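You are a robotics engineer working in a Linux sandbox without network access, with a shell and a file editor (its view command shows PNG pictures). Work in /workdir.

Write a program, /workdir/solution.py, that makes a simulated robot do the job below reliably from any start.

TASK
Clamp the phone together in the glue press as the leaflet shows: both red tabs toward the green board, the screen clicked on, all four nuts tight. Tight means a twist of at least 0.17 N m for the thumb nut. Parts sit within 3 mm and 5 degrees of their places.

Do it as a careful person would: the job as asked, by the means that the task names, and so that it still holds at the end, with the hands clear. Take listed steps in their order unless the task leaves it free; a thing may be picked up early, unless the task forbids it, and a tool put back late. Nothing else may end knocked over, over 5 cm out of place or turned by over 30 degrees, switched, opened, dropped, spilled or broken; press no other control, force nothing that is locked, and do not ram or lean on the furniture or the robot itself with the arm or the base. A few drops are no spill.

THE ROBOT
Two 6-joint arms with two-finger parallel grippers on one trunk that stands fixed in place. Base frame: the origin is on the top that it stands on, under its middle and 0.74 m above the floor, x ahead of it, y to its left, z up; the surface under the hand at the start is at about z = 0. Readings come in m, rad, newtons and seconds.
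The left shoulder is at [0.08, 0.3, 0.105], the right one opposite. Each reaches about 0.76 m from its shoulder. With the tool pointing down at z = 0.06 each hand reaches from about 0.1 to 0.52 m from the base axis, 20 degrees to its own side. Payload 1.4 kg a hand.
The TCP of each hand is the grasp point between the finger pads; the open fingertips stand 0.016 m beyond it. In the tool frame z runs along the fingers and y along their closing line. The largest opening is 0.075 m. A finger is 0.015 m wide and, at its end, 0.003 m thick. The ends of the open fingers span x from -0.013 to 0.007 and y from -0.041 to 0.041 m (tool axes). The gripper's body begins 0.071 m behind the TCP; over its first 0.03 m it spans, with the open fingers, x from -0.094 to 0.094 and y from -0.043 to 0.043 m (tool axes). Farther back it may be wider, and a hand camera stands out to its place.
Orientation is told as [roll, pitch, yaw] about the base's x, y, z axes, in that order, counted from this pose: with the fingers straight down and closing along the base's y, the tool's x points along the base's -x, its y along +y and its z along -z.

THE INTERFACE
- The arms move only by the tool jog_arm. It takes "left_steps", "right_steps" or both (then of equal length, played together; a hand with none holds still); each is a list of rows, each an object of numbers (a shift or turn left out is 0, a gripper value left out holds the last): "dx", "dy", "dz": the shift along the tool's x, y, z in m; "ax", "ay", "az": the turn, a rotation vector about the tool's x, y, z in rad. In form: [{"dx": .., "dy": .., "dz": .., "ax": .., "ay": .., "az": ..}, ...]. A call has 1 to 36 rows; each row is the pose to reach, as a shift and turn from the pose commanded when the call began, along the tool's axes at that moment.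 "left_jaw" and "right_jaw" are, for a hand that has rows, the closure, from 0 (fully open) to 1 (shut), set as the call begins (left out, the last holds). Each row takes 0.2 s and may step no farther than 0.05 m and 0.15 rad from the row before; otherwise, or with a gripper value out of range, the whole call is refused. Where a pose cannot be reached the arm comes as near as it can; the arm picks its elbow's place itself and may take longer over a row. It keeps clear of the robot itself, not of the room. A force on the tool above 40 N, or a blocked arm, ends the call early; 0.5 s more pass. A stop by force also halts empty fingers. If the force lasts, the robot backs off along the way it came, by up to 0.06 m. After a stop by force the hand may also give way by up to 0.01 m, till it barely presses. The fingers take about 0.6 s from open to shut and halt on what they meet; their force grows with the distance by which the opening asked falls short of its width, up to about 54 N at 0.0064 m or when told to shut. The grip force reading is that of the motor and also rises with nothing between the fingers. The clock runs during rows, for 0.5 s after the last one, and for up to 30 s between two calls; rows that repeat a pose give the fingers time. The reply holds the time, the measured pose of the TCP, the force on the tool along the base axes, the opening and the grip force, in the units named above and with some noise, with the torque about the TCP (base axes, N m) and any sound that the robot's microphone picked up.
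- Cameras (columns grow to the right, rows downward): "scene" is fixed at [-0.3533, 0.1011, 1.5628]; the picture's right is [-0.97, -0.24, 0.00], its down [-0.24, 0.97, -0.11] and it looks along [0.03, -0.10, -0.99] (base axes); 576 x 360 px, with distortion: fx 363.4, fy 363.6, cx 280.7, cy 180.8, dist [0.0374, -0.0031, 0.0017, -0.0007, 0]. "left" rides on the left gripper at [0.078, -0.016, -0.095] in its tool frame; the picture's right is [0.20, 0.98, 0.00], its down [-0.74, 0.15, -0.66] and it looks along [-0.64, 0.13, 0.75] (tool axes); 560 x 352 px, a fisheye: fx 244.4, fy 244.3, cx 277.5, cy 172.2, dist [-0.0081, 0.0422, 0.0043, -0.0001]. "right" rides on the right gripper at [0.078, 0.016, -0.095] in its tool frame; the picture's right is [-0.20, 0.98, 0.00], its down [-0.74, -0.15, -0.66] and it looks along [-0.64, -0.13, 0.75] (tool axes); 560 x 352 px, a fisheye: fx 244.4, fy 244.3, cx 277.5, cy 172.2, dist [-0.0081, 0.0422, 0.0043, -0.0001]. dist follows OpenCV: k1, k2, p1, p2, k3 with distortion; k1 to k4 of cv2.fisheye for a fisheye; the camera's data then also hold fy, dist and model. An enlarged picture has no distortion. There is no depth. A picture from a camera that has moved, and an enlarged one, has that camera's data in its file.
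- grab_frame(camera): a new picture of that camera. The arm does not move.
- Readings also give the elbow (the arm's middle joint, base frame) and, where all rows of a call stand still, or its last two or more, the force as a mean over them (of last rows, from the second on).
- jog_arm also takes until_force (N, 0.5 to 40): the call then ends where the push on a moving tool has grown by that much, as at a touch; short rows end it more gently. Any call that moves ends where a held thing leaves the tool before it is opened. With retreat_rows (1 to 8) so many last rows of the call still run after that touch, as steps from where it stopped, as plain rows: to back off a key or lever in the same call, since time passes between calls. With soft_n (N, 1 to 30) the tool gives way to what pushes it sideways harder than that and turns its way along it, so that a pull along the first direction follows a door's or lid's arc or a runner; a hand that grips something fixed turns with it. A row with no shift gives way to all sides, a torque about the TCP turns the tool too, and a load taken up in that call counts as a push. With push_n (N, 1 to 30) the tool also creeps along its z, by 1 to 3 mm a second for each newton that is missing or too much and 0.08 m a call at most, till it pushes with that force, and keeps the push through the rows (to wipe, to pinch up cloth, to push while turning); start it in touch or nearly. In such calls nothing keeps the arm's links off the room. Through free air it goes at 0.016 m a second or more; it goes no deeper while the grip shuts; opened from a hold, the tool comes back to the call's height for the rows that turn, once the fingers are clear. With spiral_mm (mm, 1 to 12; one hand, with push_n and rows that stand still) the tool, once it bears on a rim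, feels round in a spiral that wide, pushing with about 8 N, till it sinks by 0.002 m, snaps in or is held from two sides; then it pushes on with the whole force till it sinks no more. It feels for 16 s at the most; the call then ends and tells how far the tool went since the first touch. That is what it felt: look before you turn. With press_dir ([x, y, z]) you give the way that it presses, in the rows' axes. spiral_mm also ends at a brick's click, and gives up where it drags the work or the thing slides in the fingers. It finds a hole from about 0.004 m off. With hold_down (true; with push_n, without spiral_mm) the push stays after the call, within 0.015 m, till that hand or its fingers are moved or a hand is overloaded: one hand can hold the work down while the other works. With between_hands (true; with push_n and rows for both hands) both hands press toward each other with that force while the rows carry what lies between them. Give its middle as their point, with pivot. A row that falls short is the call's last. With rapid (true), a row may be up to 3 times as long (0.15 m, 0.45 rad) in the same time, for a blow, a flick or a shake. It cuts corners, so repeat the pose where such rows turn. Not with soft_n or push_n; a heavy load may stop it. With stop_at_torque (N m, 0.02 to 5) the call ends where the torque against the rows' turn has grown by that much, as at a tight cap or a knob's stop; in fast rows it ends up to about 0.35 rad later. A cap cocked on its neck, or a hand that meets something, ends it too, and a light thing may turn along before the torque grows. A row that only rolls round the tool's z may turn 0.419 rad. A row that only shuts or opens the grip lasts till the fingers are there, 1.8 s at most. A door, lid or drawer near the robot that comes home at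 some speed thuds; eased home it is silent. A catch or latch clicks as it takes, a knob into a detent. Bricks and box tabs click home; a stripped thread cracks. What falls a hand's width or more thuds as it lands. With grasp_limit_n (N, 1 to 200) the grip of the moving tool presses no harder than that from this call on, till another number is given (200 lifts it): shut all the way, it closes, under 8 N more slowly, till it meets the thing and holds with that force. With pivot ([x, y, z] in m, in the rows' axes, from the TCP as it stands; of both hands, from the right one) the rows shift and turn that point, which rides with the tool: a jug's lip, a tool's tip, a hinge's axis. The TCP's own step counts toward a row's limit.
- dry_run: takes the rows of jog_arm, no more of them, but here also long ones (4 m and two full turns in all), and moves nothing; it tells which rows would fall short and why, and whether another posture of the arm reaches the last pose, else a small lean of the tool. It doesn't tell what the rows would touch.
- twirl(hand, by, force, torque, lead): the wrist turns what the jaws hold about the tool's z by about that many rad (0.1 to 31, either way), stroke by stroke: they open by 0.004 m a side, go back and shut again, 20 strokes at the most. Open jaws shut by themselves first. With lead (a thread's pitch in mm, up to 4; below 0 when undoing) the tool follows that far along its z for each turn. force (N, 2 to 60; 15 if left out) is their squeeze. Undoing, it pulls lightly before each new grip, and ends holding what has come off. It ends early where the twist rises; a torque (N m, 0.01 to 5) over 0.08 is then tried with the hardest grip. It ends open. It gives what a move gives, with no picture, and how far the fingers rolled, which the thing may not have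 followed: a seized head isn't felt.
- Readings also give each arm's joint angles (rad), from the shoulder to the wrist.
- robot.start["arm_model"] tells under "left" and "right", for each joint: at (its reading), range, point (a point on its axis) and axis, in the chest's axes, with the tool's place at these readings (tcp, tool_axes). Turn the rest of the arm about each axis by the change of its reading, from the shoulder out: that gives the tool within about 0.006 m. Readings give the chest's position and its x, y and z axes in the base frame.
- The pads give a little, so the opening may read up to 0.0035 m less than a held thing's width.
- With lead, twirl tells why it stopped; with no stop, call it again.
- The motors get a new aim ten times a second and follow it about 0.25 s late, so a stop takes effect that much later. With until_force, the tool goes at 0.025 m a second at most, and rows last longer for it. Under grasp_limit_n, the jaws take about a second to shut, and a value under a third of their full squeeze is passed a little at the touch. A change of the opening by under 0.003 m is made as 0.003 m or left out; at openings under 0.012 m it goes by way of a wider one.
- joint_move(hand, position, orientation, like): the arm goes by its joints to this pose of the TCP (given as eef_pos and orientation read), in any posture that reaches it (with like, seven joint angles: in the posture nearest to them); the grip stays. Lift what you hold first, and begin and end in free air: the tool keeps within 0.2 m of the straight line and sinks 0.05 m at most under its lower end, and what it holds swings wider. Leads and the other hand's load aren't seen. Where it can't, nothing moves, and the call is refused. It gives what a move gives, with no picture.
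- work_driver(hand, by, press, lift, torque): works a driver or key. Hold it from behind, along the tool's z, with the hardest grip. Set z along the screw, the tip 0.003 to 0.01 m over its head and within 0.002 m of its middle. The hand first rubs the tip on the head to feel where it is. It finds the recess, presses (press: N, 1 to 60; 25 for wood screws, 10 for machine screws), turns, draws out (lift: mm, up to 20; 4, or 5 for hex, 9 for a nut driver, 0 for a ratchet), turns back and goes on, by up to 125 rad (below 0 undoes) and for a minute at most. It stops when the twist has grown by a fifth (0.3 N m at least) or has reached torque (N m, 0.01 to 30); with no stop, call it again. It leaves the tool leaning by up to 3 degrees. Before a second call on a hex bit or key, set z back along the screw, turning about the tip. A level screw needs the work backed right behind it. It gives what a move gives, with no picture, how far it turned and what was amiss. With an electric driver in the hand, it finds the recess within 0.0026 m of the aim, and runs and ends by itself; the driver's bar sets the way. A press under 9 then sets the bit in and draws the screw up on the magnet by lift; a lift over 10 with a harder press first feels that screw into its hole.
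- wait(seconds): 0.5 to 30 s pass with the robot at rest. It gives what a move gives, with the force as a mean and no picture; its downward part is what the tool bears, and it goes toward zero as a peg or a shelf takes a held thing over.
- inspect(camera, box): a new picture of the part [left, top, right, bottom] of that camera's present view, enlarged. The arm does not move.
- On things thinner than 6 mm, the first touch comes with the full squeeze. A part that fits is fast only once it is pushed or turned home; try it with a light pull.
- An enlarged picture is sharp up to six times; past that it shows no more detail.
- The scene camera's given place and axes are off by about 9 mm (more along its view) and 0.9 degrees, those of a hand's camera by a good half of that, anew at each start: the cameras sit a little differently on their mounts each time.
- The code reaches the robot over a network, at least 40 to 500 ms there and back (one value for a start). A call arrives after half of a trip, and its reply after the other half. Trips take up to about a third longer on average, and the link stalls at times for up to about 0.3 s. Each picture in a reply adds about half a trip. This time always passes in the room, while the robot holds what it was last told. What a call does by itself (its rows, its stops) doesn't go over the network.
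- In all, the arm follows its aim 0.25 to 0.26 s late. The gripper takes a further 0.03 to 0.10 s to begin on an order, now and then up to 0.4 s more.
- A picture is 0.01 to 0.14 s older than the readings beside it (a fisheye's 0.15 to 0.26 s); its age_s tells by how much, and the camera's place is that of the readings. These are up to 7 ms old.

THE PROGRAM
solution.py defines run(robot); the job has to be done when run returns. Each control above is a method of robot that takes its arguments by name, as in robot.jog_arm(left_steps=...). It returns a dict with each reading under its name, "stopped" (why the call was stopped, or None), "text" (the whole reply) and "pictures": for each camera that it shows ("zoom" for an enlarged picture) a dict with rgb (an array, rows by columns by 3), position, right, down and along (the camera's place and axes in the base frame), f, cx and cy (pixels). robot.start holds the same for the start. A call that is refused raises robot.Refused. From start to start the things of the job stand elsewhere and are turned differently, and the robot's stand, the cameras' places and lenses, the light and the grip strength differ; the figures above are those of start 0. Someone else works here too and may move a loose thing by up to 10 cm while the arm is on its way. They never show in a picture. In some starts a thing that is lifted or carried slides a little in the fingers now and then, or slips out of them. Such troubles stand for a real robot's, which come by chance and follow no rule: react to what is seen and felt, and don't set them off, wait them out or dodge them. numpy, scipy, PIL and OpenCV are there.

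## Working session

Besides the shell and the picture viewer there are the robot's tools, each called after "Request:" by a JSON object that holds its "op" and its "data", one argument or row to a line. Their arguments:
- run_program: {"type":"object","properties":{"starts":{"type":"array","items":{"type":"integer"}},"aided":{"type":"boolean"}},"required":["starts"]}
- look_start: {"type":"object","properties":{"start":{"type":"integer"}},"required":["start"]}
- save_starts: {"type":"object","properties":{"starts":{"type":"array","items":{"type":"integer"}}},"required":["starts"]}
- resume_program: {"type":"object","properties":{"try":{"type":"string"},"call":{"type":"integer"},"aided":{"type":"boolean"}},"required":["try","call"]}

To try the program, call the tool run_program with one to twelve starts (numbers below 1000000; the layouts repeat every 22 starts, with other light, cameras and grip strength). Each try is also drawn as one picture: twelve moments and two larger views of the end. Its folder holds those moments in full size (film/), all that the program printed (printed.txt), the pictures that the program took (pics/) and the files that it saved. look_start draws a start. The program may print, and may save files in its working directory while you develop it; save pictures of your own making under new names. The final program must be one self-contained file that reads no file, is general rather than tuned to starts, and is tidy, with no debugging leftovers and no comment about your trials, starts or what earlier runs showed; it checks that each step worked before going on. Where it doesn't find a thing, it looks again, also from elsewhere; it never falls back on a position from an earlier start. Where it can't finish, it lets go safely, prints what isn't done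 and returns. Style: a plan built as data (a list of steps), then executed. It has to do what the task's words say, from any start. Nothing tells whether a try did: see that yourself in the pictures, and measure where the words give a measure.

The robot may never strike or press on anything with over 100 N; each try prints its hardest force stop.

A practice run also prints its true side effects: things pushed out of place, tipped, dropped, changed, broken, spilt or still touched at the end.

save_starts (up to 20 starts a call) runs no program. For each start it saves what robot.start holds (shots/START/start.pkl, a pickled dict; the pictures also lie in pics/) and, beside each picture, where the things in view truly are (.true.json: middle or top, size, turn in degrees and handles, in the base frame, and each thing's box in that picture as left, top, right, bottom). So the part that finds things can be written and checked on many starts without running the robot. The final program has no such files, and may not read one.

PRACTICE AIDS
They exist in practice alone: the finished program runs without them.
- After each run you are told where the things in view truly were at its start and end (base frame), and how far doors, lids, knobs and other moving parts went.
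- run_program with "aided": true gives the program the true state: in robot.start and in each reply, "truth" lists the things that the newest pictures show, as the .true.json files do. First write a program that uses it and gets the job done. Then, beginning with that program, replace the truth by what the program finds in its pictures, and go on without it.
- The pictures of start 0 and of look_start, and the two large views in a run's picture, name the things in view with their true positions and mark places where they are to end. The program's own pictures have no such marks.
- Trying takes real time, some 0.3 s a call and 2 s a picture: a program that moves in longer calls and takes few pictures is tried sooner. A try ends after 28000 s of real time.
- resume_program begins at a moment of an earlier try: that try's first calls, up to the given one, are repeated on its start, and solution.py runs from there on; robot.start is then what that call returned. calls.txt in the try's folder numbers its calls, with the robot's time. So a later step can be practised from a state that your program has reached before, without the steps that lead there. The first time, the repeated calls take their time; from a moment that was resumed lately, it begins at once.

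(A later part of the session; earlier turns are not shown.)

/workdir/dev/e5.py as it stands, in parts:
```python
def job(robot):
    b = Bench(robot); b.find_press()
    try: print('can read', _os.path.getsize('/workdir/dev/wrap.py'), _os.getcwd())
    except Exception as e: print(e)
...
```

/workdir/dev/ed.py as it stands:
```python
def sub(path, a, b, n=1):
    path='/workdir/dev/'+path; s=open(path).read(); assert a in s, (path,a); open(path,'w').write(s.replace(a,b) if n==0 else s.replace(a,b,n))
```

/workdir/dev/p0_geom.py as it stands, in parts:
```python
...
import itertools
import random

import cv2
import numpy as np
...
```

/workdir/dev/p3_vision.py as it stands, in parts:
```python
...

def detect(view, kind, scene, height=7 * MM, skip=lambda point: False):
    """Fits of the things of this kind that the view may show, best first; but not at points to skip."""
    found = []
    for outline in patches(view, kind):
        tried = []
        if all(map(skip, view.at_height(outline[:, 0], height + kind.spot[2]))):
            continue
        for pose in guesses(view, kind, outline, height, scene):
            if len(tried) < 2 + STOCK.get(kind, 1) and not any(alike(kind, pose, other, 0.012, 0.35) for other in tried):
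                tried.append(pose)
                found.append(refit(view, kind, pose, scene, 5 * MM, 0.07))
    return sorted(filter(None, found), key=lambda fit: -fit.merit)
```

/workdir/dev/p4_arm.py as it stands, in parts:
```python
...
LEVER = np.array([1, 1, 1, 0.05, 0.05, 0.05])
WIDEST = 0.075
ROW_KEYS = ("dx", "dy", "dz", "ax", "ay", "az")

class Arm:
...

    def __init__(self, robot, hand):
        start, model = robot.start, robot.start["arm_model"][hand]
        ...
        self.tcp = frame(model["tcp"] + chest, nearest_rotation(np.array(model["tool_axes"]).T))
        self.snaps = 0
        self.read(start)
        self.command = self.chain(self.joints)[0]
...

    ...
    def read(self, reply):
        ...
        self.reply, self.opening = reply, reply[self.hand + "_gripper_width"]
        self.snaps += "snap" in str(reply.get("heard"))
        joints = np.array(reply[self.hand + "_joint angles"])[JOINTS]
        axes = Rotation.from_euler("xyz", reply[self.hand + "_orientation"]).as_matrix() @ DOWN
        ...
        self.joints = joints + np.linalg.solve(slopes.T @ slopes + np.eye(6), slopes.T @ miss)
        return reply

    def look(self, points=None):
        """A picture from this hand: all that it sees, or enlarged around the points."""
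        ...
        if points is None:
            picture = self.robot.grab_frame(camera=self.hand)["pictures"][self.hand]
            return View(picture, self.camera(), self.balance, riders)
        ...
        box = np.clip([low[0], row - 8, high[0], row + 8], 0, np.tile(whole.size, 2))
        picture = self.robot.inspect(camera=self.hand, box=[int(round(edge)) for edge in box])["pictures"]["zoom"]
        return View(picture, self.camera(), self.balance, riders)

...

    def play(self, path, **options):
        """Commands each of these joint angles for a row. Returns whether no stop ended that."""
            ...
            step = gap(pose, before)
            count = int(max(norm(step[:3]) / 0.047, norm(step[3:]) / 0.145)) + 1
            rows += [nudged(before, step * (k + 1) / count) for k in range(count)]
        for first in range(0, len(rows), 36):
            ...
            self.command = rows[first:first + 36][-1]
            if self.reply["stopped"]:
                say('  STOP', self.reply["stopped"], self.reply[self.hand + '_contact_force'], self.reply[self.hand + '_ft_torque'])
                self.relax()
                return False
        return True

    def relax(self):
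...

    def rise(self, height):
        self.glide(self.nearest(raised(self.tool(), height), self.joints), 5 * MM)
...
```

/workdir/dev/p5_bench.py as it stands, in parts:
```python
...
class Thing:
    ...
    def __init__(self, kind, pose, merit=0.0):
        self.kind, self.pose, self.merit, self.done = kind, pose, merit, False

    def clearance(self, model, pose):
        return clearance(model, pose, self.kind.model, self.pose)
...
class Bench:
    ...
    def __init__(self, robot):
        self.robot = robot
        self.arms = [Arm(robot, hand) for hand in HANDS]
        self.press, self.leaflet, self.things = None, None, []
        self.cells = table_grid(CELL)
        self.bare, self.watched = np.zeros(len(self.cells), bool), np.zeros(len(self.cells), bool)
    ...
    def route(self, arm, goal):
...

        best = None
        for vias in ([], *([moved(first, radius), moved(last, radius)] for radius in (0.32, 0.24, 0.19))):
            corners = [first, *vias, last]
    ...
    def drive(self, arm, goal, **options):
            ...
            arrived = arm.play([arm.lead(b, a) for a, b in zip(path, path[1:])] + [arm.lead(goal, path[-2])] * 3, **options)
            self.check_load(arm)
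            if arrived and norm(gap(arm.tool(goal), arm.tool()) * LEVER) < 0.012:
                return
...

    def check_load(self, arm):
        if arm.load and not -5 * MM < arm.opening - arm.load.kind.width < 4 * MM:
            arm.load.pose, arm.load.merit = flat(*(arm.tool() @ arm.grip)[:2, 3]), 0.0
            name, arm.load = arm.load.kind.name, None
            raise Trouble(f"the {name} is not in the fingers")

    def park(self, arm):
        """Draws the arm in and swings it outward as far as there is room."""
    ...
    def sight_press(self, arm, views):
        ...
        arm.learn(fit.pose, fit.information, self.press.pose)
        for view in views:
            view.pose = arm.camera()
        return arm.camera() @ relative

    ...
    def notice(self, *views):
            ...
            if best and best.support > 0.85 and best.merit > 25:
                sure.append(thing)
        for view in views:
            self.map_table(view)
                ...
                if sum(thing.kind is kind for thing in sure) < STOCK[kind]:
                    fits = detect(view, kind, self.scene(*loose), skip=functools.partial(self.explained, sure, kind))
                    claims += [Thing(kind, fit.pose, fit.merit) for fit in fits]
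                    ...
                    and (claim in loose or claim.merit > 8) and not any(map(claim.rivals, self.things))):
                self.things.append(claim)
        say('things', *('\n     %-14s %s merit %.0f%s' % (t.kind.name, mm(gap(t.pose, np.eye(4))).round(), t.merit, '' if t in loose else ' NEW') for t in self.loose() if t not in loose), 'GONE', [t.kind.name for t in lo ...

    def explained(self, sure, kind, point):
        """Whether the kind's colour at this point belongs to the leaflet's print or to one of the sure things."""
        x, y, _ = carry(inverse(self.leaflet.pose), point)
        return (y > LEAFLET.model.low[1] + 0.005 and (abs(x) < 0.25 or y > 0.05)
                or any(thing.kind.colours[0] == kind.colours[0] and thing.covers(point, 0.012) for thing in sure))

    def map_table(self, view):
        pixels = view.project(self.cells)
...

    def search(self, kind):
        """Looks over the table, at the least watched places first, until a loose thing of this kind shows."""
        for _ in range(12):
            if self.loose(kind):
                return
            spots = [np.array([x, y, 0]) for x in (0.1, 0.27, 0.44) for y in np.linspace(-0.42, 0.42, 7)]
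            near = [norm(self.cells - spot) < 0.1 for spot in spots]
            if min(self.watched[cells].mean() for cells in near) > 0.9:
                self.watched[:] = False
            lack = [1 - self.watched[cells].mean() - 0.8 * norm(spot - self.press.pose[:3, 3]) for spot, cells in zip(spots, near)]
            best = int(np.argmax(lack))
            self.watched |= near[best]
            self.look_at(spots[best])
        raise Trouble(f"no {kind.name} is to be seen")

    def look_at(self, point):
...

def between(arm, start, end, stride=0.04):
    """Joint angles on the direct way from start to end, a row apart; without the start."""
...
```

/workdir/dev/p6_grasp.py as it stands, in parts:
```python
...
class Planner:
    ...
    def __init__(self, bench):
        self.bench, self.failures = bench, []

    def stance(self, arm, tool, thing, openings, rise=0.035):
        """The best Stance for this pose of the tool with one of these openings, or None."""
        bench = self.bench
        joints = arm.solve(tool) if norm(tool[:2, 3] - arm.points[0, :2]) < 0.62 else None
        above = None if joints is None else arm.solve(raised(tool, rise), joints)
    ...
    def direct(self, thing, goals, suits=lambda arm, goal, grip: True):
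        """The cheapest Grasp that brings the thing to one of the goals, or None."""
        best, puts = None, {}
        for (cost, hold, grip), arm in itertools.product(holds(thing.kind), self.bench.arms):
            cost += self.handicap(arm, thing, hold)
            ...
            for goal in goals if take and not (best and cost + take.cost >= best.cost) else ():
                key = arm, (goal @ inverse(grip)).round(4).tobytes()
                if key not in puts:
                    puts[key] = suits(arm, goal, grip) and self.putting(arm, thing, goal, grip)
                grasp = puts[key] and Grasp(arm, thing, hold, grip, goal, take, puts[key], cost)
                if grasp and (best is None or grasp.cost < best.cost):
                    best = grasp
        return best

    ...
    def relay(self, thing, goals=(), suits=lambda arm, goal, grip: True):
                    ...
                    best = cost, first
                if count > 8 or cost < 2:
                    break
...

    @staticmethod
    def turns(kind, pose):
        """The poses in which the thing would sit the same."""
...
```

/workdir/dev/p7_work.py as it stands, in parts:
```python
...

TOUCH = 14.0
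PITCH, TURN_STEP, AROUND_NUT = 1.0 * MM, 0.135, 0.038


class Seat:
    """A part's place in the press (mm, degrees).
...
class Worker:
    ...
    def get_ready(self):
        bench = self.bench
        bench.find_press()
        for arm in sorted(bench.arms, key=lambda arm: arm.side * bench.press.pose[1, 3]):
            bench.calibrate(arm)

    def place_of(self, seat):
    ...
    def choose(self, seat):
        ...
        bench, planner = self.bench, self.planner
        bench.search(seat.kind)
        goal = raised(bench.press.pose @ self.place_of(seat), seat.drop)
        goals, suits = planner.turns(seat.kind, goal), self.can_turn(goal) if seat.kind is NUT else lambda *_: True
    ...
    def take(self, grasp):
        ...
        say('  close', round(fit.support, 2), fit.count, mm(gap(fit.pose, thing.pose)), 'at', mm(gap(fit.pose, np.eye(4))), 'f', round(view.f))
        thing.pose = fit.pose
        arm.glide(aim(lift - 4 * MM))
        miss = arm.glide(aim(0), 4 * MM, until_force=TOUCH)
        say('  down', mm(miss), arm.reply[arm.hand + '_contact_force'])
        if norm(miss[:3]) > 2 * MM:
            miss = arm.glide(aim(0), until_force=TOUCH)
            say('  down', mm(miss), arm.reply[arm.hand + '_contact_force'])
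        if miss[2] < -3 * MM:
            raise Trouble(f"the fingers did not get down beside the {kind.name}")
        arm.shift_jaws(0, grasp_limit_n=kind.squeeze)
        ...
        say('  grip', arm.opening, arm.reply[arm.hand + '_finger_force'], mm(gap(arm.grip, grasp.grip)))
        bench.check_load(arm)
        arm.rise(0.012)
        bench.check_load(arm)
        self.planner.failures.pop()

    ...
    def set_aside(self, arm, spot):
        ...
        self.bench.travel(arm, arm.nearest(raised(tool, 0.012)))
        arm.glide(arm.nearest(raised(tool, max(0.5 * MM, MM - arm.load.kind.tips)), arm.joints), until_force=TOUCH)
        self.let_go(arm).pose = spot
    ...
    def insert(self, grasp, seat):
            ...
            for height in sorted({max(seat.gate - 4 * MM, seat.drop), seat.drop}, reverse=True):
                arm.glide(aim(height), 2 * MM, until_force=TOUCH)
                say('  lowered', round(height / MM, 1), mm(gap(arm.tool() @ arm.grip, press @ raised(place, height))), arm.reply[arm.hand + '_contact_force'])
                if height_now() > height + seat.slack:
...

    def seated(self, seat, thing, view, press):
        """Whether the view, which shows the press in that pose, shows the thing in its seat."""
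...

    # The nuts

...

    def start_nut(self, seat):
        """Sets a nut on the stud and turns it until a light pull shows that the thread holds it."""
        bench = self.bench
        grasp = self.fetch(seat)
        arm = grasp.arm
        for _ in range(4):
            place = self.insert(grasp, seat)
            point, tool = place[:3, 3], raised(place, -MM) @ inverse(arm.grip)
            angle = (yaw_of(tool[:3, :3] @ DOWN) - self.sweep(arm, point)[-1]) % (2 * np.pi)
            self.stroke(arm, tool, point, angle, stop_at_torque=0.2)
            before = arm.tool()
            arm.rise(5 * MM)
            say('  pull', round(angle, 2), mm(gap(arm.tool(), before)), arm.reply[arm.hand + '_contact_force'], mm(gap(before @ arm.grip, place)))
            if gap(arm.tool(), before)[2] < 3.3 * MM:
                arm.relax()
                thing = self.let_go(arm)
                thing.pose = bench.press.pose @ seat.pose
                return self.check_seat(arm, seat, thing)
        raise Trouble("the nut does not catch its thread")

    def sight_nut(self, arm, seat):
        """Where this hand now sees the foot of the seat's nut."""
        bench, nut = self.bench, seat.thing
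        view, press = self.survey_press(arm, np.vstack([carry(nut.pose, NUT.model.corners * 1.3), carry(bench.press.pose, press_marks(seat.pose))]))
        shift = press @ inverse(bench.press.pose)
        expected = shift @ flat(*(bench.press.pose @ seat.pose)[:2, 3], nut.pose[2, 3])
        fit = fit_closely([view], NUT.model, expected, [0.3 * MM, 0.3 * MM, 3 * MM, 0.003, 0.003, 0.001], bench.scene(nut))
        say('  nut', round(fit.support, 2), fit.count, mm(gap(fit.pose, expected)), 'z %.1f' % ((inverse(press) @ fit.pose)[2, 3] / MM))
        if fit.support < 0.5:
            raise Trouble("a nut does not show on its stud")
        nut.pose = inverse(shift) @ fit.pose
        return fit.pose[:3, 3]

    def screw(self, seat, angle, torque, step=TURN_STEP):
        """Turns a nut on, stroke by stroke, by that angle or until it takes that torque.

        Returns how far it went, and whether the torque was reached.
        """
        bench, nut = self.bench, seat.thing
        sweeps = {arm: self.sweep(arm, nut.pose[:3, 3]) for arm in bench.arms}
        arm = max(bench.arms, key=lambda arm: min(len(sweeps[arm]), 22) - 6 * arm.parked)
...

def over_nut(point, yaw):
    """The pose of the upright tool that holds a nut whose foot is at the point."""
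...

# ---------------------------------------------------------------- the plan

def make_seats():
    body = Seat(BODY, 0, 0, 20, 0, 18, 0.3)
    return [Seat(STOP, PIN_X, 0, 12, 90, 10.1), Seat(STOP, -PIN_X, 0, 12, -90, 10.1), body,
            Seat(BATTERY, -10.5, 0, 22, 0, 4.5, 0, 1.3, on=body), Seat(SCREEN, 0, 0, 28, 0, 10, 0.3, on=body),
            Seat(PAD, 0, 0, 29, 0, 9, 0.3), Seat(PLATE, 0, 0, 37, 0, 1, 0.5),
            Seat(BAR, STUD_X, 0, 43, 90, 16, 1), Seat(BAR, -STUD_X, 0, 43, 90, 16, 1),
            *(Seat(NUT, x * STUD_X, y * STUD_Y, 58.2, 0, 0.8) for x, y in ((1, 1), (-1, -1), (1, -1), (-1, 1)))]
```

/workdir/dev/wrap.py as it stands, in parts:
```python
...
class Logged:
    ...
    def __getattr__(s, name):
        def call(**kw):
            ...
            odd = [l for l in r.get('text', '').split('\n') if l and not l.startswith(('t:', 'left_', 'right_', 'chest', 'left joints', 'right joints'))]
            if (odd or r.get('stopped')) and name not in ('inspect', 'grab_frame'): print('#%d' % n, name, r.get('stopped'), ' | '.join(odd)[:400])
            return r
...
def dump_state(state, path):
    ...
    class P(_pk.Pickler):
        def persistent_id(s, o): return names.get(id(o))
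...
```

```bash
cd /workdir/dev; cp -r /workdir/dev /workdir/tmp/dev_bak1; python - <<'EOF'
from ed import sub
# ---- arm
sub('p4_arm.py','WIDEST = 0.075\n','WIDEST, TOUCH = 0.075, 14.0\n')
sub('p4_arm.py','def __init__(self, robot, hand):','def __init__(self, robot, hand, sounds):')
sub('p4_arm.py','''        self.snaps = 0
''','''        self.sounds, self.drag = sounds, [0.06]
''')
sub('p4_arm.py','''        self.snaps += "snap" in str(reply.get("heard"))
''','''        self.listen(reply)
''')
sub('p4_arm.py','''        return reply

    def look''','''
    def listen(self, reply):
        self.sounds += re.findall("snap|pop|crack", str(reply.get("heard")))
        return reply

    def twist(self):
        """The torque against a clockwise turn of the upright hand, with the wrist's own drag in it."""
        return self.reply[self.hand + "_ft_torque"][2]

    def holds(self):
        return -5 * MM < self.opening - self.load.kind.width < 4 * MM

    def look''')
sub('p4_arm.py','picture = self.robot.grab_frame(camera=self.hand)["pictures"][self.hand]','picture = self.listen(self.robot.grab_frame(camera=self.hand))["pictures"][self.hand]')
sub('p4_arm.py','''        picture = self.robot.inspect(camera=self.hand, box=[int(round(edge)) for edge in box])["pictures"]["zoom"]
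        return View(picture, self.camera(), self.balance, riders)''','''        reply = self.listen(self.robot.inspect(camera=self.hand, box=[int(round(edge)) for edge in box]))
        return View(reply["pictures"]["zoom"], self.camera(), self.balance, riders)''')
sub('p4_arm.py','''    def play(self, path, **options):''','''    def play(self, path, **options):''')
sub('p4_arm.py','''            count = int(max(norm(step[:3]) / 0.047, norm(step[3:]) / 0.145)) + 1
''','''            count = int(max(norm(step[:3]) / 0.047, norm(step[3:]) / 0.145) / (3 if "rapid" in options else 1)) + 1
''')
sub('p4_arm.py','''            if self.reply["stopped"]:
                say('  STOP', self.reply["stopped"], self.reply[self.hand + '_contact_force'], self.reply[self.hand + '_ft_torque'])
                self.relax()
                return False
        return True
''','''            stopped = self.reply["stopped"]
            if stopped:
                say('  STOP', self.reply[self.hand + '_contact_force'], self.reply[self.hand + '_ft_torque'], self.opening)
                self.relax()
            if self.load and not self.holds():
                raise Trouble(f"the {self.load.kind.name} is not in the fingers")
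            if stopped:
                return False
        return True
''')
sub('p4_arm.py','''    def rise(self, height):''','''    def reach(self, goal, stride=3 * MM, tolerance=2 * MM):
        """Glides until it touches something. The joints' friction can feel like that, so it goes on while it gains."""
        miss = gap(self.tool(goal), self.tool())
        for _ in range(3):
            before, miss = norm(miss[:3]), self.glide(goal, stride, until_force=TOUCH)
            if norm(miss[:3]) < tolerance or norm(miss[:3]) > before - MM:
                break
        return miss

    def rise(self, height):''')
sub('p0_geom.py','import random\n','import random\nimport re\n')
# ---- bench
sub('p5_bench.py','''        self.robot = robot
        self.arms = [Arm(robot, hand) for hand in HANDS]
        self.press, self.leaflet, self.things = None, None, []
''','''        self.robot, self.sounds = robot, []
        self.arms = [Arm(robot, hand, self.sounds) for hand in HANDS]
        self.press, self.leaflet, self.things, self.missing = None, None, [], []
''')
sub('p5_bench.py','''            self.check_load(arm)
''','')
sub('p5_bench.py','''    def check_load(self, arm):
        if arm.load and not -5 * MM < arm.opening - arm.load.kind.width < 4 * MM:
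            arm.load.pose, arm.load.merit = flat(*(arm.tool() @ arm.grip)[:2, 3]), 0.0
            name, arm.load = arm.load.kind.name, None
            raise Trouble(f"the {name} is not in the fingers")

''','')
sub('p5_bench.py','''        for view in views:
            self.map_table(view)
            for kind in STOCK:''','''        for view in views:
            for kind in STOCK:''')
sub('p5_bench.py','''                self.things.append(claim)
        say(''','''                self.things.append(claim)
        for thing in loose:
            if thing not in self.things:
                self.miss(thing)
        for thing in self.loose():
            if thing not in loose:
                self.missing = without([lost for lost in self.missing if lost.kind is thing.kind][:1], self.missing)
        for view in views:
            self.map_table(view)
        say(''')
sub('p5_bench.py','''    def explained(self''','''    def miss(self, thing):
        """Notes that a thing is no longer where it was."""
        self.things = without([thing], self.things)
        if thing.trusted:
            self.missing.append(thing)
            self.watched[norm(self.cells - thing.pose[:3, 3]) < 0.2] = False

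    def explained(self''')
sub('p5_bench.py','''    def search(self, kind):
        """Looks over the table, at the least watched places first, until a loose thing of this kind shows."""
        for _ in range(12):
            if self.loose(kind):
                return
            spots = [np.array([x, y, 0]) for x in (0.1, 0.27, 0.44) for y in np.linspace(-0.42, 0.42, 7)]
            near = [norm(self.cells - spot) < 0.1 for spot in spots]
            if min(self.watched[cells].mean() for cells in near) > 0.9:
                self.watched[:] = False
            lack = [1 - self.watched[cells].mean() - 0.8 * norm(spot - self.press.pose[:3, 3]) for spot, cells in zip(spots, near)]
            best = int(np.argmax(lack))
            self.watched |= near[best]
            self.look_at(spots[best])
        raise Trouble(f"no {kind.name} is to be seen")
''','''    def search(self, origin, found, looks):
        """Looks over the table until found() is true: at the least watched places, and near the origin, first."""
        spots = [np.array([x, y, 0]) for x in (0.03, 0.17, 0.31, 0.45) for y in np.linspace(-0.45, 0.45, 7)]
        spots = [origin * [1, 1, 0]] + [spot for spot in spots if TRUNK.distance(spot[None] + 0.01)[0] > 0.02]
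        near = [norm(self.cells - spot) < 0.1 for spot in spots]
        for _ in range(looks):
            if found():
                return
            lack = np.array([1 - self.watched[cells].sum() / max(cells.sum(), 1) for cells in near])
            if lack.max() < 0.1:
                self.watched[:] = False
            best = np.argmax(lack - 0.8 * norm(spots - spots[0]) - (lack < 0.1))
            self.watched |= near[best]
            self.look_at(spots[best])

    def find(self, kind):
        """Looks for what has gone missing, and for a loose thing of this kind if none is known."""
        for thing in list(self.missing):
            self.search(thing.pose[:3, 3], lambda: thing not in self.missing, 4)
        self.missing = []
        self.search(self.press.pose[:3, 3], lambda: self.loose(kind), 14)
        if not self.loose(kind):
            raise Trouble(f"no {kind.name} is to be seen")
''')
sub('p5_bench.py','''        self.kind, self.pose, self.merit, self.done = kind, pose, merit, False
''','''        self.kind, self.pose, self.merit, self.done = kind, pose, merit, False
        self.trusted = False
''')
sub('p5_bench.py','''                sure.append(thing)
''','''                thing.trusted = True
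                sure.append(thing)
''')
sub('p5_bench.py','''def between(arm''','''def without(some, things):
    return [thing for thing in things if thing not in some]


def between(arm''')
# ---- detection on top of other things
sub('p3_vision.py','''def detect(view, kind, scene, height=7 * MM, skip=lambda point: False):
    """Fits of the things of this kind that the view may show, best first; but not at points to skip."""
    found = []
    for outline in patches(view, kind):
        tried = []
        if all(map(skip, view.at_height(outline[:, 0], height + kind.spot[2]))):
            continue
        for pose in guesses(view, kind, outline, height, scene):
            if len(tried) < 2 + STOCK.get(kind, 1) and not any(alike(kind, pose, other, 0.012, 0.35) for other in tried):
                tried.append(pose)
                found.append(refit(view, kind, pose, scene, 5 * MM, 0.07))
''','''def heights_behind(view, outline, scene):
    """The heights at which a thing that shows within the outline may lie on the scene's things."""
    local = carry(inverse(view.pose), view.at_height(np.vstack([outline[:, 0], outline[:, 0].mean(0)]), 0))
    plane = local[:, :2] / local[:, 2:]
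    depth = first_hits(view.pose, plane, scene)[0]
    met = np.isfinite(depth)
    heights = carry(view.pose, np.c_[plane, np.ones(len(plane))][met] * depth[met, None])[:, 2]
    return np.arange(0.019, heights.max(initial=0) + 0.007, 0.012)


def detect(view, kind, scene, height=7 * MM, skip=lambda point: False):
    """Fits of the things of this kind that the view may show, best first; but not at points to skip."""
    found = []
    for outline in patches(view, kind):
        levels = [height, *heights_behind(view, outline, scene)]
        if any(all(map(skip, view.at_height(outline[:, 0], level + kind.spot[2]))) for level in levels):
            continue
        for level in levels:
            tried = []
            for pose in guesses(view, kind, outline, level, scene):
                if len(tried) < 2 + STOCK.get(kind, 1) and not any(alike(kind, pose, other, 0.012, 0.35) for other in tried):
                    tried.append(pose)
                    found.append(refit(view, kind, pose, scene, 5 * MM, 0.07))
''')
sub('p5_bench.py','fits = detect(view, kind, self.scene(*loose), skip=','fits = detect(view, kind, self.scene(*loose), skip=')
# ---- planner
sub('p6_grasp.py','self.bench, self.failures = bench, []','self.bench, self.failures, self.known = bench, [], {}')
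sub('p6_grasp.py','''    def stance(self, arm, tool, thing, openings, rise=0.035):
        """The best Stance for this pose of the tool with one of these openings, or None."""
        bench = self.bench
''','''    def stance(self, arm, tool, thing, openings):
        """The best Stance for this pose of the tool with one of these openings, or None."""
        key = arm, thing, (tool.round(4) + 0.0).tobytes(), *openings
        if key not in self.known:
            self.known[key] = self.find_stance(arm, tool, thing, openings)
        return self.known[key]

    def find_stance(self, arm, tool, thing, openings, rise=0.035):
        bench = self.bench
''')
sub('p6_grasp.py','''        best, puts = None, {}
''','''        best = None
''')
sub('p6_grasp.py','''                key = arm, (goal @ inverse(grip)).round(4).tobytes()
                if key not in puts:
                    puts[key] = suits(arm, goal, grip) and self.putting(arm, thing, goal, grip)
                grasp = puts[key] and Grasp(arm, thing, hold, grip, goal, take, puts[key], cost)
                if grasp and (best is None or grasp.cost < best.cost):
                    best = grasp
''','''                put = suits(arm, goal, grip) and self.putting(arm, thing, goal, grip)
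                if put and (best is None or cost + take.cost + put.cost < best.cost):
                    best = Grasp(arm, thing, hold, grip, goal, take, put, cost)
                if put and put.cost < 0.01:
                    break
''')
sub('p6_grasp.py','''                if count > 8 or cost < 2:''','''                if cost < 2 + 0.5 * count:''')
sub('p6_grasp.py','''    @staticmethod
    def turns''','''    def resting_place(self, arm):
        """A free spot on which the arm can set down what it holds."""
        self.known = {}
        for spot in itertools.islice(self.free_spots(arm.load), 200):
            for pose in self.turns(arm.load.kind, spot):
                put = self.putting(arm, arm.load, pose, arm.grip)
                if put and put.cost < 3:
                    return pose
        raise Trouble(f"there is no room to set the {arm.load.kind.name} down")

    @staticmethod
    def turns''')
EOF
python - <<'EOF'
s=open('/workdir/dev/p7_work.py').read()
def sub(a,b):
    global s
    assert s.count(a)==1,(s.count(a),a); s=s.replace(a,b)
sub('''TOUCH = 14.0
PITCH, TURN_STEP, AROUND_NUT = 1.0 * MM, 0.135, 0.038
''','''PITCH, TURN_STEP, AROUND_NUT = 1.0 * MM, 0.135, 0.038
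# The twist that the nuts are given, in N m. Each nut loses some of it as the others are turned.
TIGHT = 0.31
''')
sub('''        bench.find_press()
        for arm in sorted(bench.arms, key=lambda arm: arm.side * bench.press.pose[1, 3]):
            bench.calibrate(arm)
''','''        if bench.press is None:
            bench.find_press()
        for arm in sorted(bench.arms, key=lambda arm: arm.side * bench.press.pose[1, 3]):
            if not arm.calibrated:
                bench.calibrate(arm)

    def recover(self):
        """After a trouble: sets down what is held, or notes where it was lost, and lifts the empty hands."""
        bench = self.bench
        for arm in bench.arms:
            if arm.parked or bench.press is None:
                continue
            arm.relax()
            if arm.load and arm.holds():
                self.set_aside(arm, self.planner.resting_place(arm))
            elif arm.load:
                thing, arm.load = arm.load, None
                thing.pose = arm.tool() @ arm.grip
                bench.miss(thing)
            elif arm.opening > 2 * MM:
                arm.shift_jaws(arm.opening + RELEASE)
            bench.drive(arm, bench.aloft(arm, arm.joints), **arm.jaw(WIDEST))
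            if arm.calibrated:
                bench.notice(arm.look())

    def withdraw(self):
        for arm in self.bench.arms:
            self.bench.park(arm)
''')
sub('''        bench.search(seat.kind)
''','''        bench.find(seat.kind)
        planner.known = {}
''')
sub('''        miss = arm.glide(aim(0), 4 * MM, until_force=TOUCH)
        say('  down', mm(miss), arm.reply[arm.hand + '_contact_force'])
        if norm(miss[:3]) > 2 * MM:
            miss = arm.glide(aim(0), until_force=TOUCH)
            say('  down', mm(miss), arm.reply[arm.hand + '_contact_force'])
        if miss[2] < -3 * MM:
''','''        miss = arm.reach(aim(0), 4 * MM)
        say('  down', mm(miss), arm.reply[arm.hand + '_contact_force'])
        if miss[2] < -3 * MM or norm(miss[:2]) > 5 * MM:
''')
sub('''        thing.pose = fit.pose
        arm.glide(aim(lift''','''        thing.pose, thing.trusted = fit.pose, True
        arm.glide(aim(lift''')
sub('''        bench.check_load(arm)
        arm.rise(0.012)
        bench.check_load(arm)
''','''        if not arm.holds():
            arm.load = None
            raise Trouble(f"the fingers have missed the {kind.name}")
        arm.rise(0.012)
''')
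sub('''        arm.glide(arm.nearest(raised(tool, max(0.5 * MM, MM - arm.load.kind.tips)), arm.joints), until_force=TOUCH)''',
    '''        arm.reach(arm.nearest(raised(tool, max(0.5 * MM, MM - arm.load.kind.tips)), arm.joints))''')
sub('''                arm.glide(aim(height), 2 * MM, until_force=TOUCH)
''','''                arm.reach(aim(height), 2 * MM, seat.slack)
''')
sub('''            bench.check_load(arm)
            if height_now() < seat.drop + seat.slack:''','''            if arm.holds() and height_now() < seat.drop + seat.slack:''')
a=s.index('    def seated(self'); b=s.index('    # The nuts')
s=s[:a]+'''    def offset(self, seat, thing):
        """The nearest pose that the seat allows the thing, and the thing's gap from it."""
        place = min(self.planner.turns(seat.kind, self.bench.press.pose @ self.place_of(seat)),
                    key=lambda pose: norm(gap(pose, thing.pose)))
        return place, gap(thing.pose, place)

    def seated(self, seat, thing, view, press, tolerance=2.2 * MM):
        """Whether the view, which shows the press in that pose, shows the thing in its seat."""
        shift = press @ inverse(self.bench.press.pose)
        fit = fit_resting(view, seat.kind, shift @ self.offset(seat, thing)[0], self.bench.scene(thing), 2 * MM)
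        if fit is None:
            thing.merit = 0.0
            return False
        thing.pose = inverse(shift) @ fit.pose
        miss = self.offset(seat, thing)[1]
        say('  seat', seat.kind.name, round(fit.support, 2), fit.count, mm(miss))
        return norm(miss[:2]) < tolerance and abs(miss[2]) < 2 * MM and norm(miss[3:]) < 0.05

    def overviews(self, arm, point):
        """Yields enlarged pictures of the press, and its pose in them: from above the hand, then from elsewhere."""
        bench = self.bench
        places = [bench.aloft(arm, arm.joints)] if norm(arm.tool()[:2, 3] - point[:2]) < 0.05 else []
        for joints in itertools.chain(places, itertools.islice(bench.viewpoints(arm, point, (0.2,)), 0, 7, 6)):
            bench.travel(arm, joints, **arm.jaw(WIDEST))
            with contextlib.suppress(Trouble):
                yield self.survey_press(arm, carry(bench.press.pose, PRESS.model.corners * [0.9, 0.9, 1]))

    def confirm(self, arm, seat, thing):
        """Looks whether the thing sits in its seat. If so, it is done."""
        if any(self.seated(seat, thing, *overview) for overview in self.overviews(arm, thing.pose[:3, 3])):
            thing.done, seat.thing = True, thing
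        return thing.done

    def nearer_arm(self):
        return min(self.bench.arms, key=lambda arm: norm(self.bench.press.pose[:3, 3] - arm.points[0]) + 0.15 * arm.parked)

    def fallen_in(self, seat):
        """A loose thing that already lies in the seat, if there is one."""
        self.bench.find(seat.kind)
        return next((thing for thing in self.bench.loose(seat.kind)
                     if norm(self.offset(seat, thing)[1] * [1, 1, 0.5, 0.05, 0.05, 0.05]) < 4 * MM), None)

    def fit_part(self, seat):
        thing = self.fallen_in(seat)
        if not (thing and self.confirm(self.nearer_arm(), seat, thing)):
            grasp = self.fetch(seat)
            self.insert(grasp, seat)
            if not self.confirm(grasp.arm, seat, self.let_go(grasp.arm)):
                raise Trouble(f"the {seat.kind.name} does not sit in its place")

    # The screen's clips

    def click(self, seat):
        """Presses on the middle of the screen with shut fingers until its clips snap."""
        if seat.thing is None:
            self.fit_part(seat)
        bench, screen, self.planner.known = self.bench, seat.thing, {}
        tools = [levelled(screen.pose) @ frame((0, 0, SCREEN.model.high[2] + TIP * MM), rotation((0, 0, yaw)) @ DOWN)
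                 for yaw in np.arange(8) * np.pi / 4]
        options = [(stance.cost + 0.4 * arm.parked + 0.1 * norm(gap(tool, arm.tool())), arm, tool)
                   for arm in bench.arms for tool in tools for stance in [self.planner.stance(arm, tool, screen, [0.0])] if stance]
        if not options:
            raise Trouble("the screen is out of reach")
        _, arm, tool = min(options, key=lambda option: option[0])
        bench.travel(arm, arm.nearest(raised(tool, 0.012)), **arm.jaw(0, grasp_limit_n=20))
        arm.reach(arm.nearest(raised(tool, MM), arm.joints))
        for force in (12, 22, 26, 30):
            if not self.clicked():
                arm.push(force, 14)
        arm.rise(0.015)
        if not self.clicked():
            screen.done, seat.thing = False, None
            raise Trouble("the screen has not clicked on")

    def clicked(self):
        return [sound for sound in self.bench.sounds if sound != "crack"][-1:] == ["snap"]

'''+s[b:]
a=s.index('    def start_nut(self'); b=s.index('def over_nut(')
s=s[:a]+'''    def start_nut(self, seat):
        """Sets a nut on the stud and turns it until a light pull shows that the thread holds it."""
        nut = self.fallen_in(seat)
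        if nut is None:
            grasp = self.fetch(seat)
            if not any(self.catch_thread(grasp, seat) for _ in range(4)):
                raise Trouble("the nut does not catch its thread")
            nut = self.let_go(grasp.arm)
        nut.pose, nut.done, seat.thing = self.bench.press.pose @ seat.pose, True, nut

    def catch_thread(self, grasp, seat):
        arm, place = grasp.arm, self.insert(grasp, seat)
        point, tool = place[:3, 3], raised(place, -MM) @ inverse(arm.grip)
        angle = wrapped(yaw_of(tool[:3, :3] @ DOWN) - self.sweep(arm, point)[-1] - 2.5) + 2.5
        self.stroke(arm, tool, point, angle, stop_at_torque=0.2)
        before = arm.tool()
        arm.rise(6 * MM)
        say('  pull', round(angle, 2), mm(gap(arm.tool(), before)), arm.reply[arm.hand + '_contact_force'], mm(gap(before @ arm.grip, place)))
        caught = gap(arm.tool(), before)[2] < 3.7 * MM
        arm.relax()
        return caught

    def sight_nut(self, arm, seat):
        """Where this hand now sees the foot of the seat's nut."""
        bench, nut = self.bench, seat.thing
        view, press = self.survey_press(arm, np.vstack([carry(nut.pose, NUT.model.corners * 1.3),
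                                                        carry(bench.press.pose, press_marks(seat.pose))]))
        shift = press @ inverse(bench.press.pose)
        expected = shift @ flat(*(bench.press.pose @ seat.pose)[:2, 3], nut.pose[2, 3])
        fit = fit_closely([view], NUT.model, expected, [0.3 * MM, 0.3 * MM, 3 * MM, 0.003, 0.003, 0.001], bench.scene(nut))
        say('  nut', round(fit.support, 2), fit.count, mm(gap(fit.pose, expected)), 'z %.1f' % ((inverse(press) @ fit.pose)[2, 3] / MM))
        if fit.support < 0.5:
            return None
        nut.pose = inverse(shift) @ fit.pose
        return fit.pose[:3, 3]

    def straddle(self, seat, stroke):
        """Brings open fingers down around the seat's nut, with room for a stroke of that length if may be.

        Returns the arm, the nut's foot, the hand's yaw and the length of stroke that there is room for.
        """
        bench, nut = self.bench, seat.thing
        sweeps = {arm: self.sweep(arm, nut.pose[:3, 3]) for arm in bench.arms}
        arm = max(bench.arms, key=lambda arm: min(len(sweeps[arm]), stroke / TURN_STEP) * (0.7 if arm.parked else 1))
        yaws = sweeps[arm]
        if len(yaws) < 4:
            raise Trouble("a nut is out of reach")
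        spare = max(0, len(yaws) - 1 - int(stroke / TURN_STEP)) // 2
        for yaw in (yaws[spare], yaws[-1 - spare], yaws[len(yaws) // 2]):
            bench.travel(arm, arm.nearest(raised(over_nut(nut.pose[:3, 3], yaw), 0.02)), **arm.jaw(AROUND_NUT))
            point = self.sight_nut(arm, seat)
            if point is not None:
                break
        else:
            nut.done, seat.thing = False, None
            bench.miss(nut)
            raise Trouble("a nut does not show on its stud")
        if yaw != yaws[spare]:
            bench.travel(arm, arm.nearest(raised(over_nut(point, yaws[spare]), 0.02)))
        if norm(arm.reach(arm.nearest(over_nut(point, yaws[spare]), arm.joints), 4 * MM)[:3]) > 3 * MM:
            raise Trouble("the fingers did not get down beside a nut")
        return arm, point, yaws[spare], yaws[spare] - yaws[-1 - spare]

    def grip_nut(self, arm, squeeze):
        arm.shift_jaws(0, grasp_limit_n=squeeze)
        if abs(arm.opening - NUT.width) > 3 * MM:
            raise Trouble("the fingers have missed a nut")

    def run_down(self, seat, height):
        """Spins a nut down its stud, stroke by stroke, until its foot is at that height in mm or it meets the bar."""
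        for _ in range(3):
            if seat.thing is None:
                self.start_nut(seat)
            arm, point, yaw, length = self.straddle(seat, 3.4)
            nut, free = seat.thing, True
            angle = whole = (nut.pose[2, 3] - height * MM) / PITCH * 2 * np.pi
            while free and angle > 0.4:
                self.grip_nut(arm, NUT.squeeze)
                start = arm.tool()
                free = self.stroke(arm, over_nut(point, yaw), point, min(length, angle), stop_at_torque=0.18)
                gone = wrapped(yaw_of(start) - yaw_of(arm.tool()) - 2) + 2
                arm.drag.append(arm.twist())
                sunk = gone * PITCH / (2 * np.pi)
                angle, point, nut.pose = angle - gone, point - (0, 0, sunk), raised(nut.pose, -sunk)
                say('  stroke %.2f, %.1f left' % (gone, angle), arm.opening, mm(gap(start, over_nut(point, yaw)))[:3], mm(gap(arm.tool(), over_nut(point, yaw)))[:3], arm.reply[arm.hand + '_contact_force'], arm.reply[arm.hand + '_ft_torque'])
                arm.shift_jaws(AROUND_NUT)
                if free and angle > 0.4:
                    self.stroke(arm, over_nut(point, yaw - gone), point, -gone, 2 * TURN_STEP, rapid=True)
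            arm.rise(0.02)
            if whole < 8 or self.sight_nut(arm, seat) is not None and nut.pose[2, 3] < (height + 0.8) * MM:
                return
        raise Trouble("a nut does not run down its stud")

    def wind(self, seat):
        """Turns a nut in small steps until it takes the full twist, by a quarter turn at most. Returns the angle."""
        arm, point, yaw, length = self.straddle(seat, 1.6)
        self.grip_nut(arm, 200)
        angle, twists = 0.0, [0.0]
        while np.mean(twists[-2:]) < TIGHT and twists[-1] < 1.2 * TIGHT and angle < min(length, 1.6) - 0.06:
            angle += 0.065 if twists[-1] > 0.5 * TIGHT or angle == 0 else 0.13
            arm.play([arm.nearest(over_nut(point, yaw - angle), arm.joints)] * 2)
            twists.append(arm.twist() - np.median(arm.drag))
        say('  wind %.2f' % angle, np.round(twists[1:], 2), 'drag %.2f' % np.median(arm.drag), arm.opening, arm.reply[arm.hand + '_finger_force'])
        arm.shift_jaws(AROUND_NUT)
        arm.rise(0.02)
        return angle if max(twists) >= TIGHT else np.inf

    def tighten(self, seats):
        """Winds the nuts on crosswise, round after round, until none of them gives much any more."""
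        for seat in seats:
            if seat.thing is None:
                self.run_down(seat, NUT_FREE)
        angles = []
        for seat in itertools.islice(itertools.cycle(seats), 12 * len(seats)):
            angles.append(self.wind(seat))
            last = np.array(angles[-len(seats):])
            if len(angles) >= 2 * len(seats) and max(angles[-2 * len(seats):]) < np.inf and last.max() < 0.5 and last.mean() < 0.35:
                return
        raise Trouble("the nuts do not get tight")

    def inspect_work(self, seats):
        """Makes sure that the screen is still clicked on, and that the parts on top still sit in their places."""
        unseen = list(seats)
        for overview in self.overviews(self.nearer_arm(), self.bench.press.pose[:3, 3]):
            unseen = [seat for seat in unseen if not self.seated(seat, seat.thing, *overview, 3 * MM)]
            if not unseen:
                break
        else:
            raise Trouble(f"the {unseen[0].kind.name} does not show in its place")
        if not self.clicked() or "crack" in self.bench.sounds:
            raise Trouble("something was heard to give way in the press")


'''+s[b:]
a=s.index('# ---------------------------------------------------------------- the plan')
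s=s[:a]+'''# ---------------------------------------------------------------- the plan

# Heights of a nut's foot in mm: just free of its bar, and bearing lightly on it.
NUT_FREE, NUT_SNUG = 53.1, 52.55


def make_plan():
    """The steps in the leaflet's order, each as (what it does, the Worker's method, its arguments)."""
    stops = [Seat(STOP, side * PIN_X, 0, 12, side * 90, 10.1) for side in (1, -1)]
    body = Seat(BODY, 0, 0, 20, 0, 18, 0.3)
    battery = Seat(BATTERY, -10.5, 0, 22, 0, 4.5, 0, 1.3, on=body)
    screen = Seat(SCREEN, 0, 0, 28, 0, 10, 0.3, on=body)
    pad = Seat(PAD, 0, 0, 29, 0, 9, 0.3)
    plate = Seat(PLATE, 0, 0, 37, 0, 1, 0.5)
    bars = [Seat(BAR, side * STUD_X, 0, 43, 90, 16, 1) for side in (1, -1)]
    nuts = [Seat(NUT, x * STUD_X, y * STUD_Y, 58.2, 0, 0.8) for x, y in ((1, 1), (-1, -1), (1, -1), (-1, 1))]
    return [
        ("find the press and the parts", Worker.get_ready),
        *((f"put end stop {n} on its pins", Worker.fit_part, seat) for n, seat in enumerate(stops, 1)),
        ("lay the phone body between the stops", Worker.fit_part, body),
        ("lay the battery in, its tab toward the board", Worker.fit_part, battery),
        ("lay the screen on, its tab toward the board", Worker.fit_part, screen),
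        ("click the screen on", Worker.click, screen),
        ("lay the pad on the screen", Worker.fit_part, pad),
        ("lay the pressure plate on the pad", Worker.fit_part, plate),
        *((f"put clamp bar {n} over its studs", Worker.fit_part, seat) for n, seat in enumerate(bars, 1)),
        *((f"screw nut {n} on", Worker.run_down, seat, NUT_FREE) for n, seat in enumerate(nuts, 1)),
        *((f"bring nut {n} to bear on its bar", Worker.run_down, seat, NUT_SNUG) for n, seat in enumerate(nuts, 1)),
        ("tighten the nuts crosswise", Worker.tighten, nuts),
        ("look the work over", Worker.inspect_work, [*stops, plate, *bars]),
    ]


def attempt(robot, action, *arguments, tries=1, mend=None):
    """Runs the action until it works, mending after each trouble. Returns whether it has worked."""
    for _ in range(tries):
        try:
            action(*arguments)
            return True
        except (Trouble, robot.Refused) as trouble:
            print(f"Trouble: {trouble}.")
            say('TROUBLE')
            if mend:
                attempt(robot, mend, tries=3)
    return False


def run(robot):
    worker, plan = Worker(robot), make_plan()
    while plan:
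        _, method, *arguments = plan[0]
        if not attempt(robot, method, worker, *arguments, tries=6, mend=worker.recover):
            break
        plan.pop(0)
    if worker.bench.press and not attempt(robot, worker.withdraw, tries=2, mend=worker.recover):
        plan.append(("draw the hands back",))
    print("Not done: " + "; ".join(step[0] for step in plan) + "." if plan else "The phone is clamped in the press.")
'''
open('/workdir/dev/p7_work.py','w').write(s)
EOF
cat > /workdir/dev/full.py <<'EOF'
def job(robot, state=None):
    global W
    worker, plan = state or (Worker(robot), make_plan()); W = worker
    while plan:
        name, method, *arguments = plan[0]
        say('=====', name, 'cpu %.0f' % _tm.process_time())
        if not attempt(robot, getattr(Worker, method.__name__), worker, *arguments, tries=6, mend=worker.recover):
            break
        plan.pop(0); checkpoint((worker, plan)); ROBOT.save() if ROBOT.real else None
    attempt(robot, worker.withdraw, tries=2, mend=worker.recover)
    say("Not done: " + "; ".join(step[0] for step in plan[:2]) if plan else "DONE", 'cpu %.0f' % _tm.process_time())
def run(robot): logged_run(robot, job)
EOF
cd /workdir; python - <<'EOF'
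s=open('/workdir/dev/wrap.py').read()
s=s.replace("        def persistent_id(s, o): return names.get(id(o))","        def persistent_id(s, o): return 'Worker.' + o.__name__ if type(o).__name__ == 'function' else names.get(id(o))")
s=s.replace("def persistent_load(s, k): return globals()[k]","def persistent_load(s, k): return eval(k)")
s=s.replace("""if (odd or r.get('stopped')) and name not in ('inspect', 'grab_frame'): print('#%d' % n, name, r.get('stopped'), ' | '.join(odd)[:400])""","""if (odd or r.get('stopped')) and name not in ('inspect', 'grab_frame'): print('#%d' % n, name, ' | '.join(odd)[:260].replace('; the commanded pose', '\\t').split('\\t')[0], r.get('heard') or '')""")
open('/workdir/dev/wrap.py','w').write(s)
EOF
cat > tmp/t22.py <<'EOF'
import sys; sys.path.insert(0,'/workdir/dev'); from lab import *; import lab
def world(s):
    class R: start=pickle.load(open('/workdir/shots/%d/start.pkl'%s,'rb')); Refused=ValueError
    w=Worker(R); b=w.bench; b.find_press(); b.press.pose[2,3]=0; tr=truth(s)
    b.things=[Thing(k,T,50) for k,T,t in true_poses(tr)]; b.bare[:]=True
    for (name,c),t in tr.items():
        p=carry(inverse(flat(*c[:2],0,np.radians(t['yaw']))),b.cells); b.bare&=~((np.abs(p[:,0])<t['size'][0]/2)&(np.abs(p[:,1])<t['size'][1]/2))
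    b.bare&=TRUNK.distance(b.cells+MM)>0
    for arm in b.arms: arm.joints=arm.rest(1.); arm.parked=True
    return w
if __name__=='__main__':
  lab.say=lambda *a:None
  for s in map(int,sys.argv[1:]):
    try: w=world(s)
    except Exception as e: print(s,e); continue
    b=w.bench; b.find=lambda kind:None; out=[]; t0=time.time()
    seats=[st[2] for st in make_plan() if st[1] in (Worker.fit_part,) or st[1] is Worker.run_down and st[3]==NUT_FREE]
    for seat in seats:
        if not b.loose(seat.kind): out.append('none'); seat.thing=Thing(seat.kind,b.press.pose@seat.pose); continue
        o=''
        for k in range(4):
            try: grasp,direct=w.choose(seat)
            except Trouble as e: o+='!!FAIL'; seat.thing=Thing(seat.kind,b.press.pose@seat.pose); break
            o+='%s%s%.1f'%(grasp.arm.hand[0].upper(),'' if direct else '~'+grasp.thing.kind.name[-3:],grasp.cost); grasp.thing.pose=grasp.goal
            for a in b.arms: a.parked=a is not grasp.arm
            if direct: grasp.thing.done=True; seat.thing=grasp.thing; break
        if seat.kind is NUT: o+=str([len(w.sweep(a,(b.press.pose@seat.pose)[:3,3])) for a in b.arms]).replace(' ','')
        out.append(o)
    print(s,(b.press.pose[:2,3]*1e3).round(),' '.join(out),'%.0fs'%(time.time()-t0),flush=True)
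EOF
export OMP_NUM_THREADS=1; (python tmp/t22.py 0 1 2 3 4 5 6 7 8 9 > tmp/o1.txt 2>&1 &  python tmp/t22.py 10 11 12 13 14 15 16 17 18 19 > tmp/o2.txt 2>&1; wait); cat tmp/o1.txt tmp/o2.txt
```

```text
0 [295. -97.] R~top2.6R0.3 R1.3 R0.4 R~ery0.7R1.2 R1.7 R0.9 R0.0 R0.5 R0.5 R0.0[0,31] R0.0[13,31] R0.0[0,32] R~nut1.9R0.0[2,31] 22s
1 [293. -83.] R1.2 R0.8 R1.5 L1.6 L1.4 R1.7 R0.0 R0.5 R0.5 R0.0[0,31] R0.0[31,31] R2.0[1,32] none 7s
2 [288. -70.] !!FAIL R1.2 R0.8 L3.9 L1.4 R1.3 R0.0 R0.5 R0.5 R0.0[0,31] R0.1[31,31] R0.3[4,32] !!FAIL[6,31] 34s
3 [286. 108.] L1.2 L~ery1.6L1.3 L~ody2.2L0.7 L0.8 L1.0 L0.9 L1.2 R1.6 R1.6 L0.4[31,1] L0.0[32,0] L0.1[31,10] R~nut0.4L0.4[31,0] 16s
4 [269. 108.] L1.2 L1.3 L0.4 L0.8 L1.0 L1.3 L0.8 R1.4 R1.7 L0.4[31,3] L0.0[32,0] L0.2[32,13] L2.3[31,0] 13s
5 [259. -48.] L2.2 L0.8 L0.4 L3.0 L1.1 R1.3 R0.0 R0.5 R1.1 L~nut0.4R0.4[2,31] none none none 7s
6 [278.  41.] L1.2 L1.2 L0.4 L~een0.0L0.8 R~een0.5L2.5 R1.7 R0.0 R0.5 R1.2 L0.6[31,31] L1.8[32,9] none none 31s
7 [309. 177.] R1.2 L2.7 L0.4 L2.7 L1.4 L0.9 L0.0 L0.5 L2.0 L0.0[31,0] L0.0[32,0] L0.0[32,0] R~nut3.2L0.4[31,0] 17s
8 [280. -53.] R1.2 R1.1 L0.8 L~ery2.2L1.0 L1.4 R2.7 R0.0 R0.5 R0.5 R0.0[0,31] R0.0[31,31] R0.9[7,32] none 16s
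9 [295.  34.] R1.7 !!FAIL L0.8 L~ery1.2L1.1 L1.0 R1.7 R0.0 R0.6 R1.3 !!FAIL[10,11] L0.4[31,10] L0.0[31,31] !!FAIL[31,1] 169s
10 [246. -24.] L1.2 R3.4 L0.8 L~een0.0L0.8 L~een0.0R2.1 R1.3 R0.0 R0.5 R0.5 R0.0[7,31] R0.0[31,31] R1.1[31,32] none 18s
11 [270.  21.] R1.2 L1.6 L1.4 L1.7 L1.0 R1.3 R0.0 R0.5 R1.0 R0.0[12,31] R0.1[31,31] R0.0[31,31] L1.0[31,5] 8s
12 [307. -78.] R3.4 R0.8 R0.4 L~ery0.7L1.2 L1.4 R1.7 R0.0 R0.5 R0.5 R0.0[0,31] none none none 20s
13 [265.  37.] L1.2 L0.8 L1.3 L0.8 L1.0 R1.4 R0.0 R0.5 R1.0 R0.1[31,31] L0.4[32,13] L0.0[31,31] L0.4[31,3] 11s
14 [262.  17.] L1.2 L0.8 L0.4 L1.7 L1.0 R2.1 R0.0 R0.5 R1.0 R0.0[14,31] L0.4[31,31] L0.0[31,31] L0.6[31,6] 10s
15 [236.  99.] L1.8 !!FAIL L~ody1.1L1.9 L1.7 L1.2 L1.3 R0.8 R0.8 R1.3 L0.4[31,8] L0.0[32,2] L0.0[32,31] none 39s
16 [271.  14.] L1.8 L1.8 L0.4 R2.0 L1.4 R1.3 R0.0 R0.5 R1.0 R0.0[10,31] L0.4[31,31] none none 8s
17 [297.  -3.] R~ate0.4L1.2 L0.8 L1.0 L~ery0.0L0.8 L1.0 R1.3 R0.0 R0.5 R1.0 R0.2[5,31] L0.4[31,31] none none 15s
18 [254. -98.] R1.2 R1.2 R0.4 L2.1 L1.4 R1.3 R0.0 R0.5 R0.5 R0.0[0,31] R0.0[31,32] R0.0[2,32] R0.0[6,31] 8s
19 [257. 209.] L1.2 L~top0.8L0.5 L1.5 !!FAIL L1.0 L0.9 L0.0 L1.1 L3.5 L0.0[32,0] !!FAIL[11,0] L~nut2.0L0.0[32,0] L~nut1.9L0.0[32,0] 122s
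```

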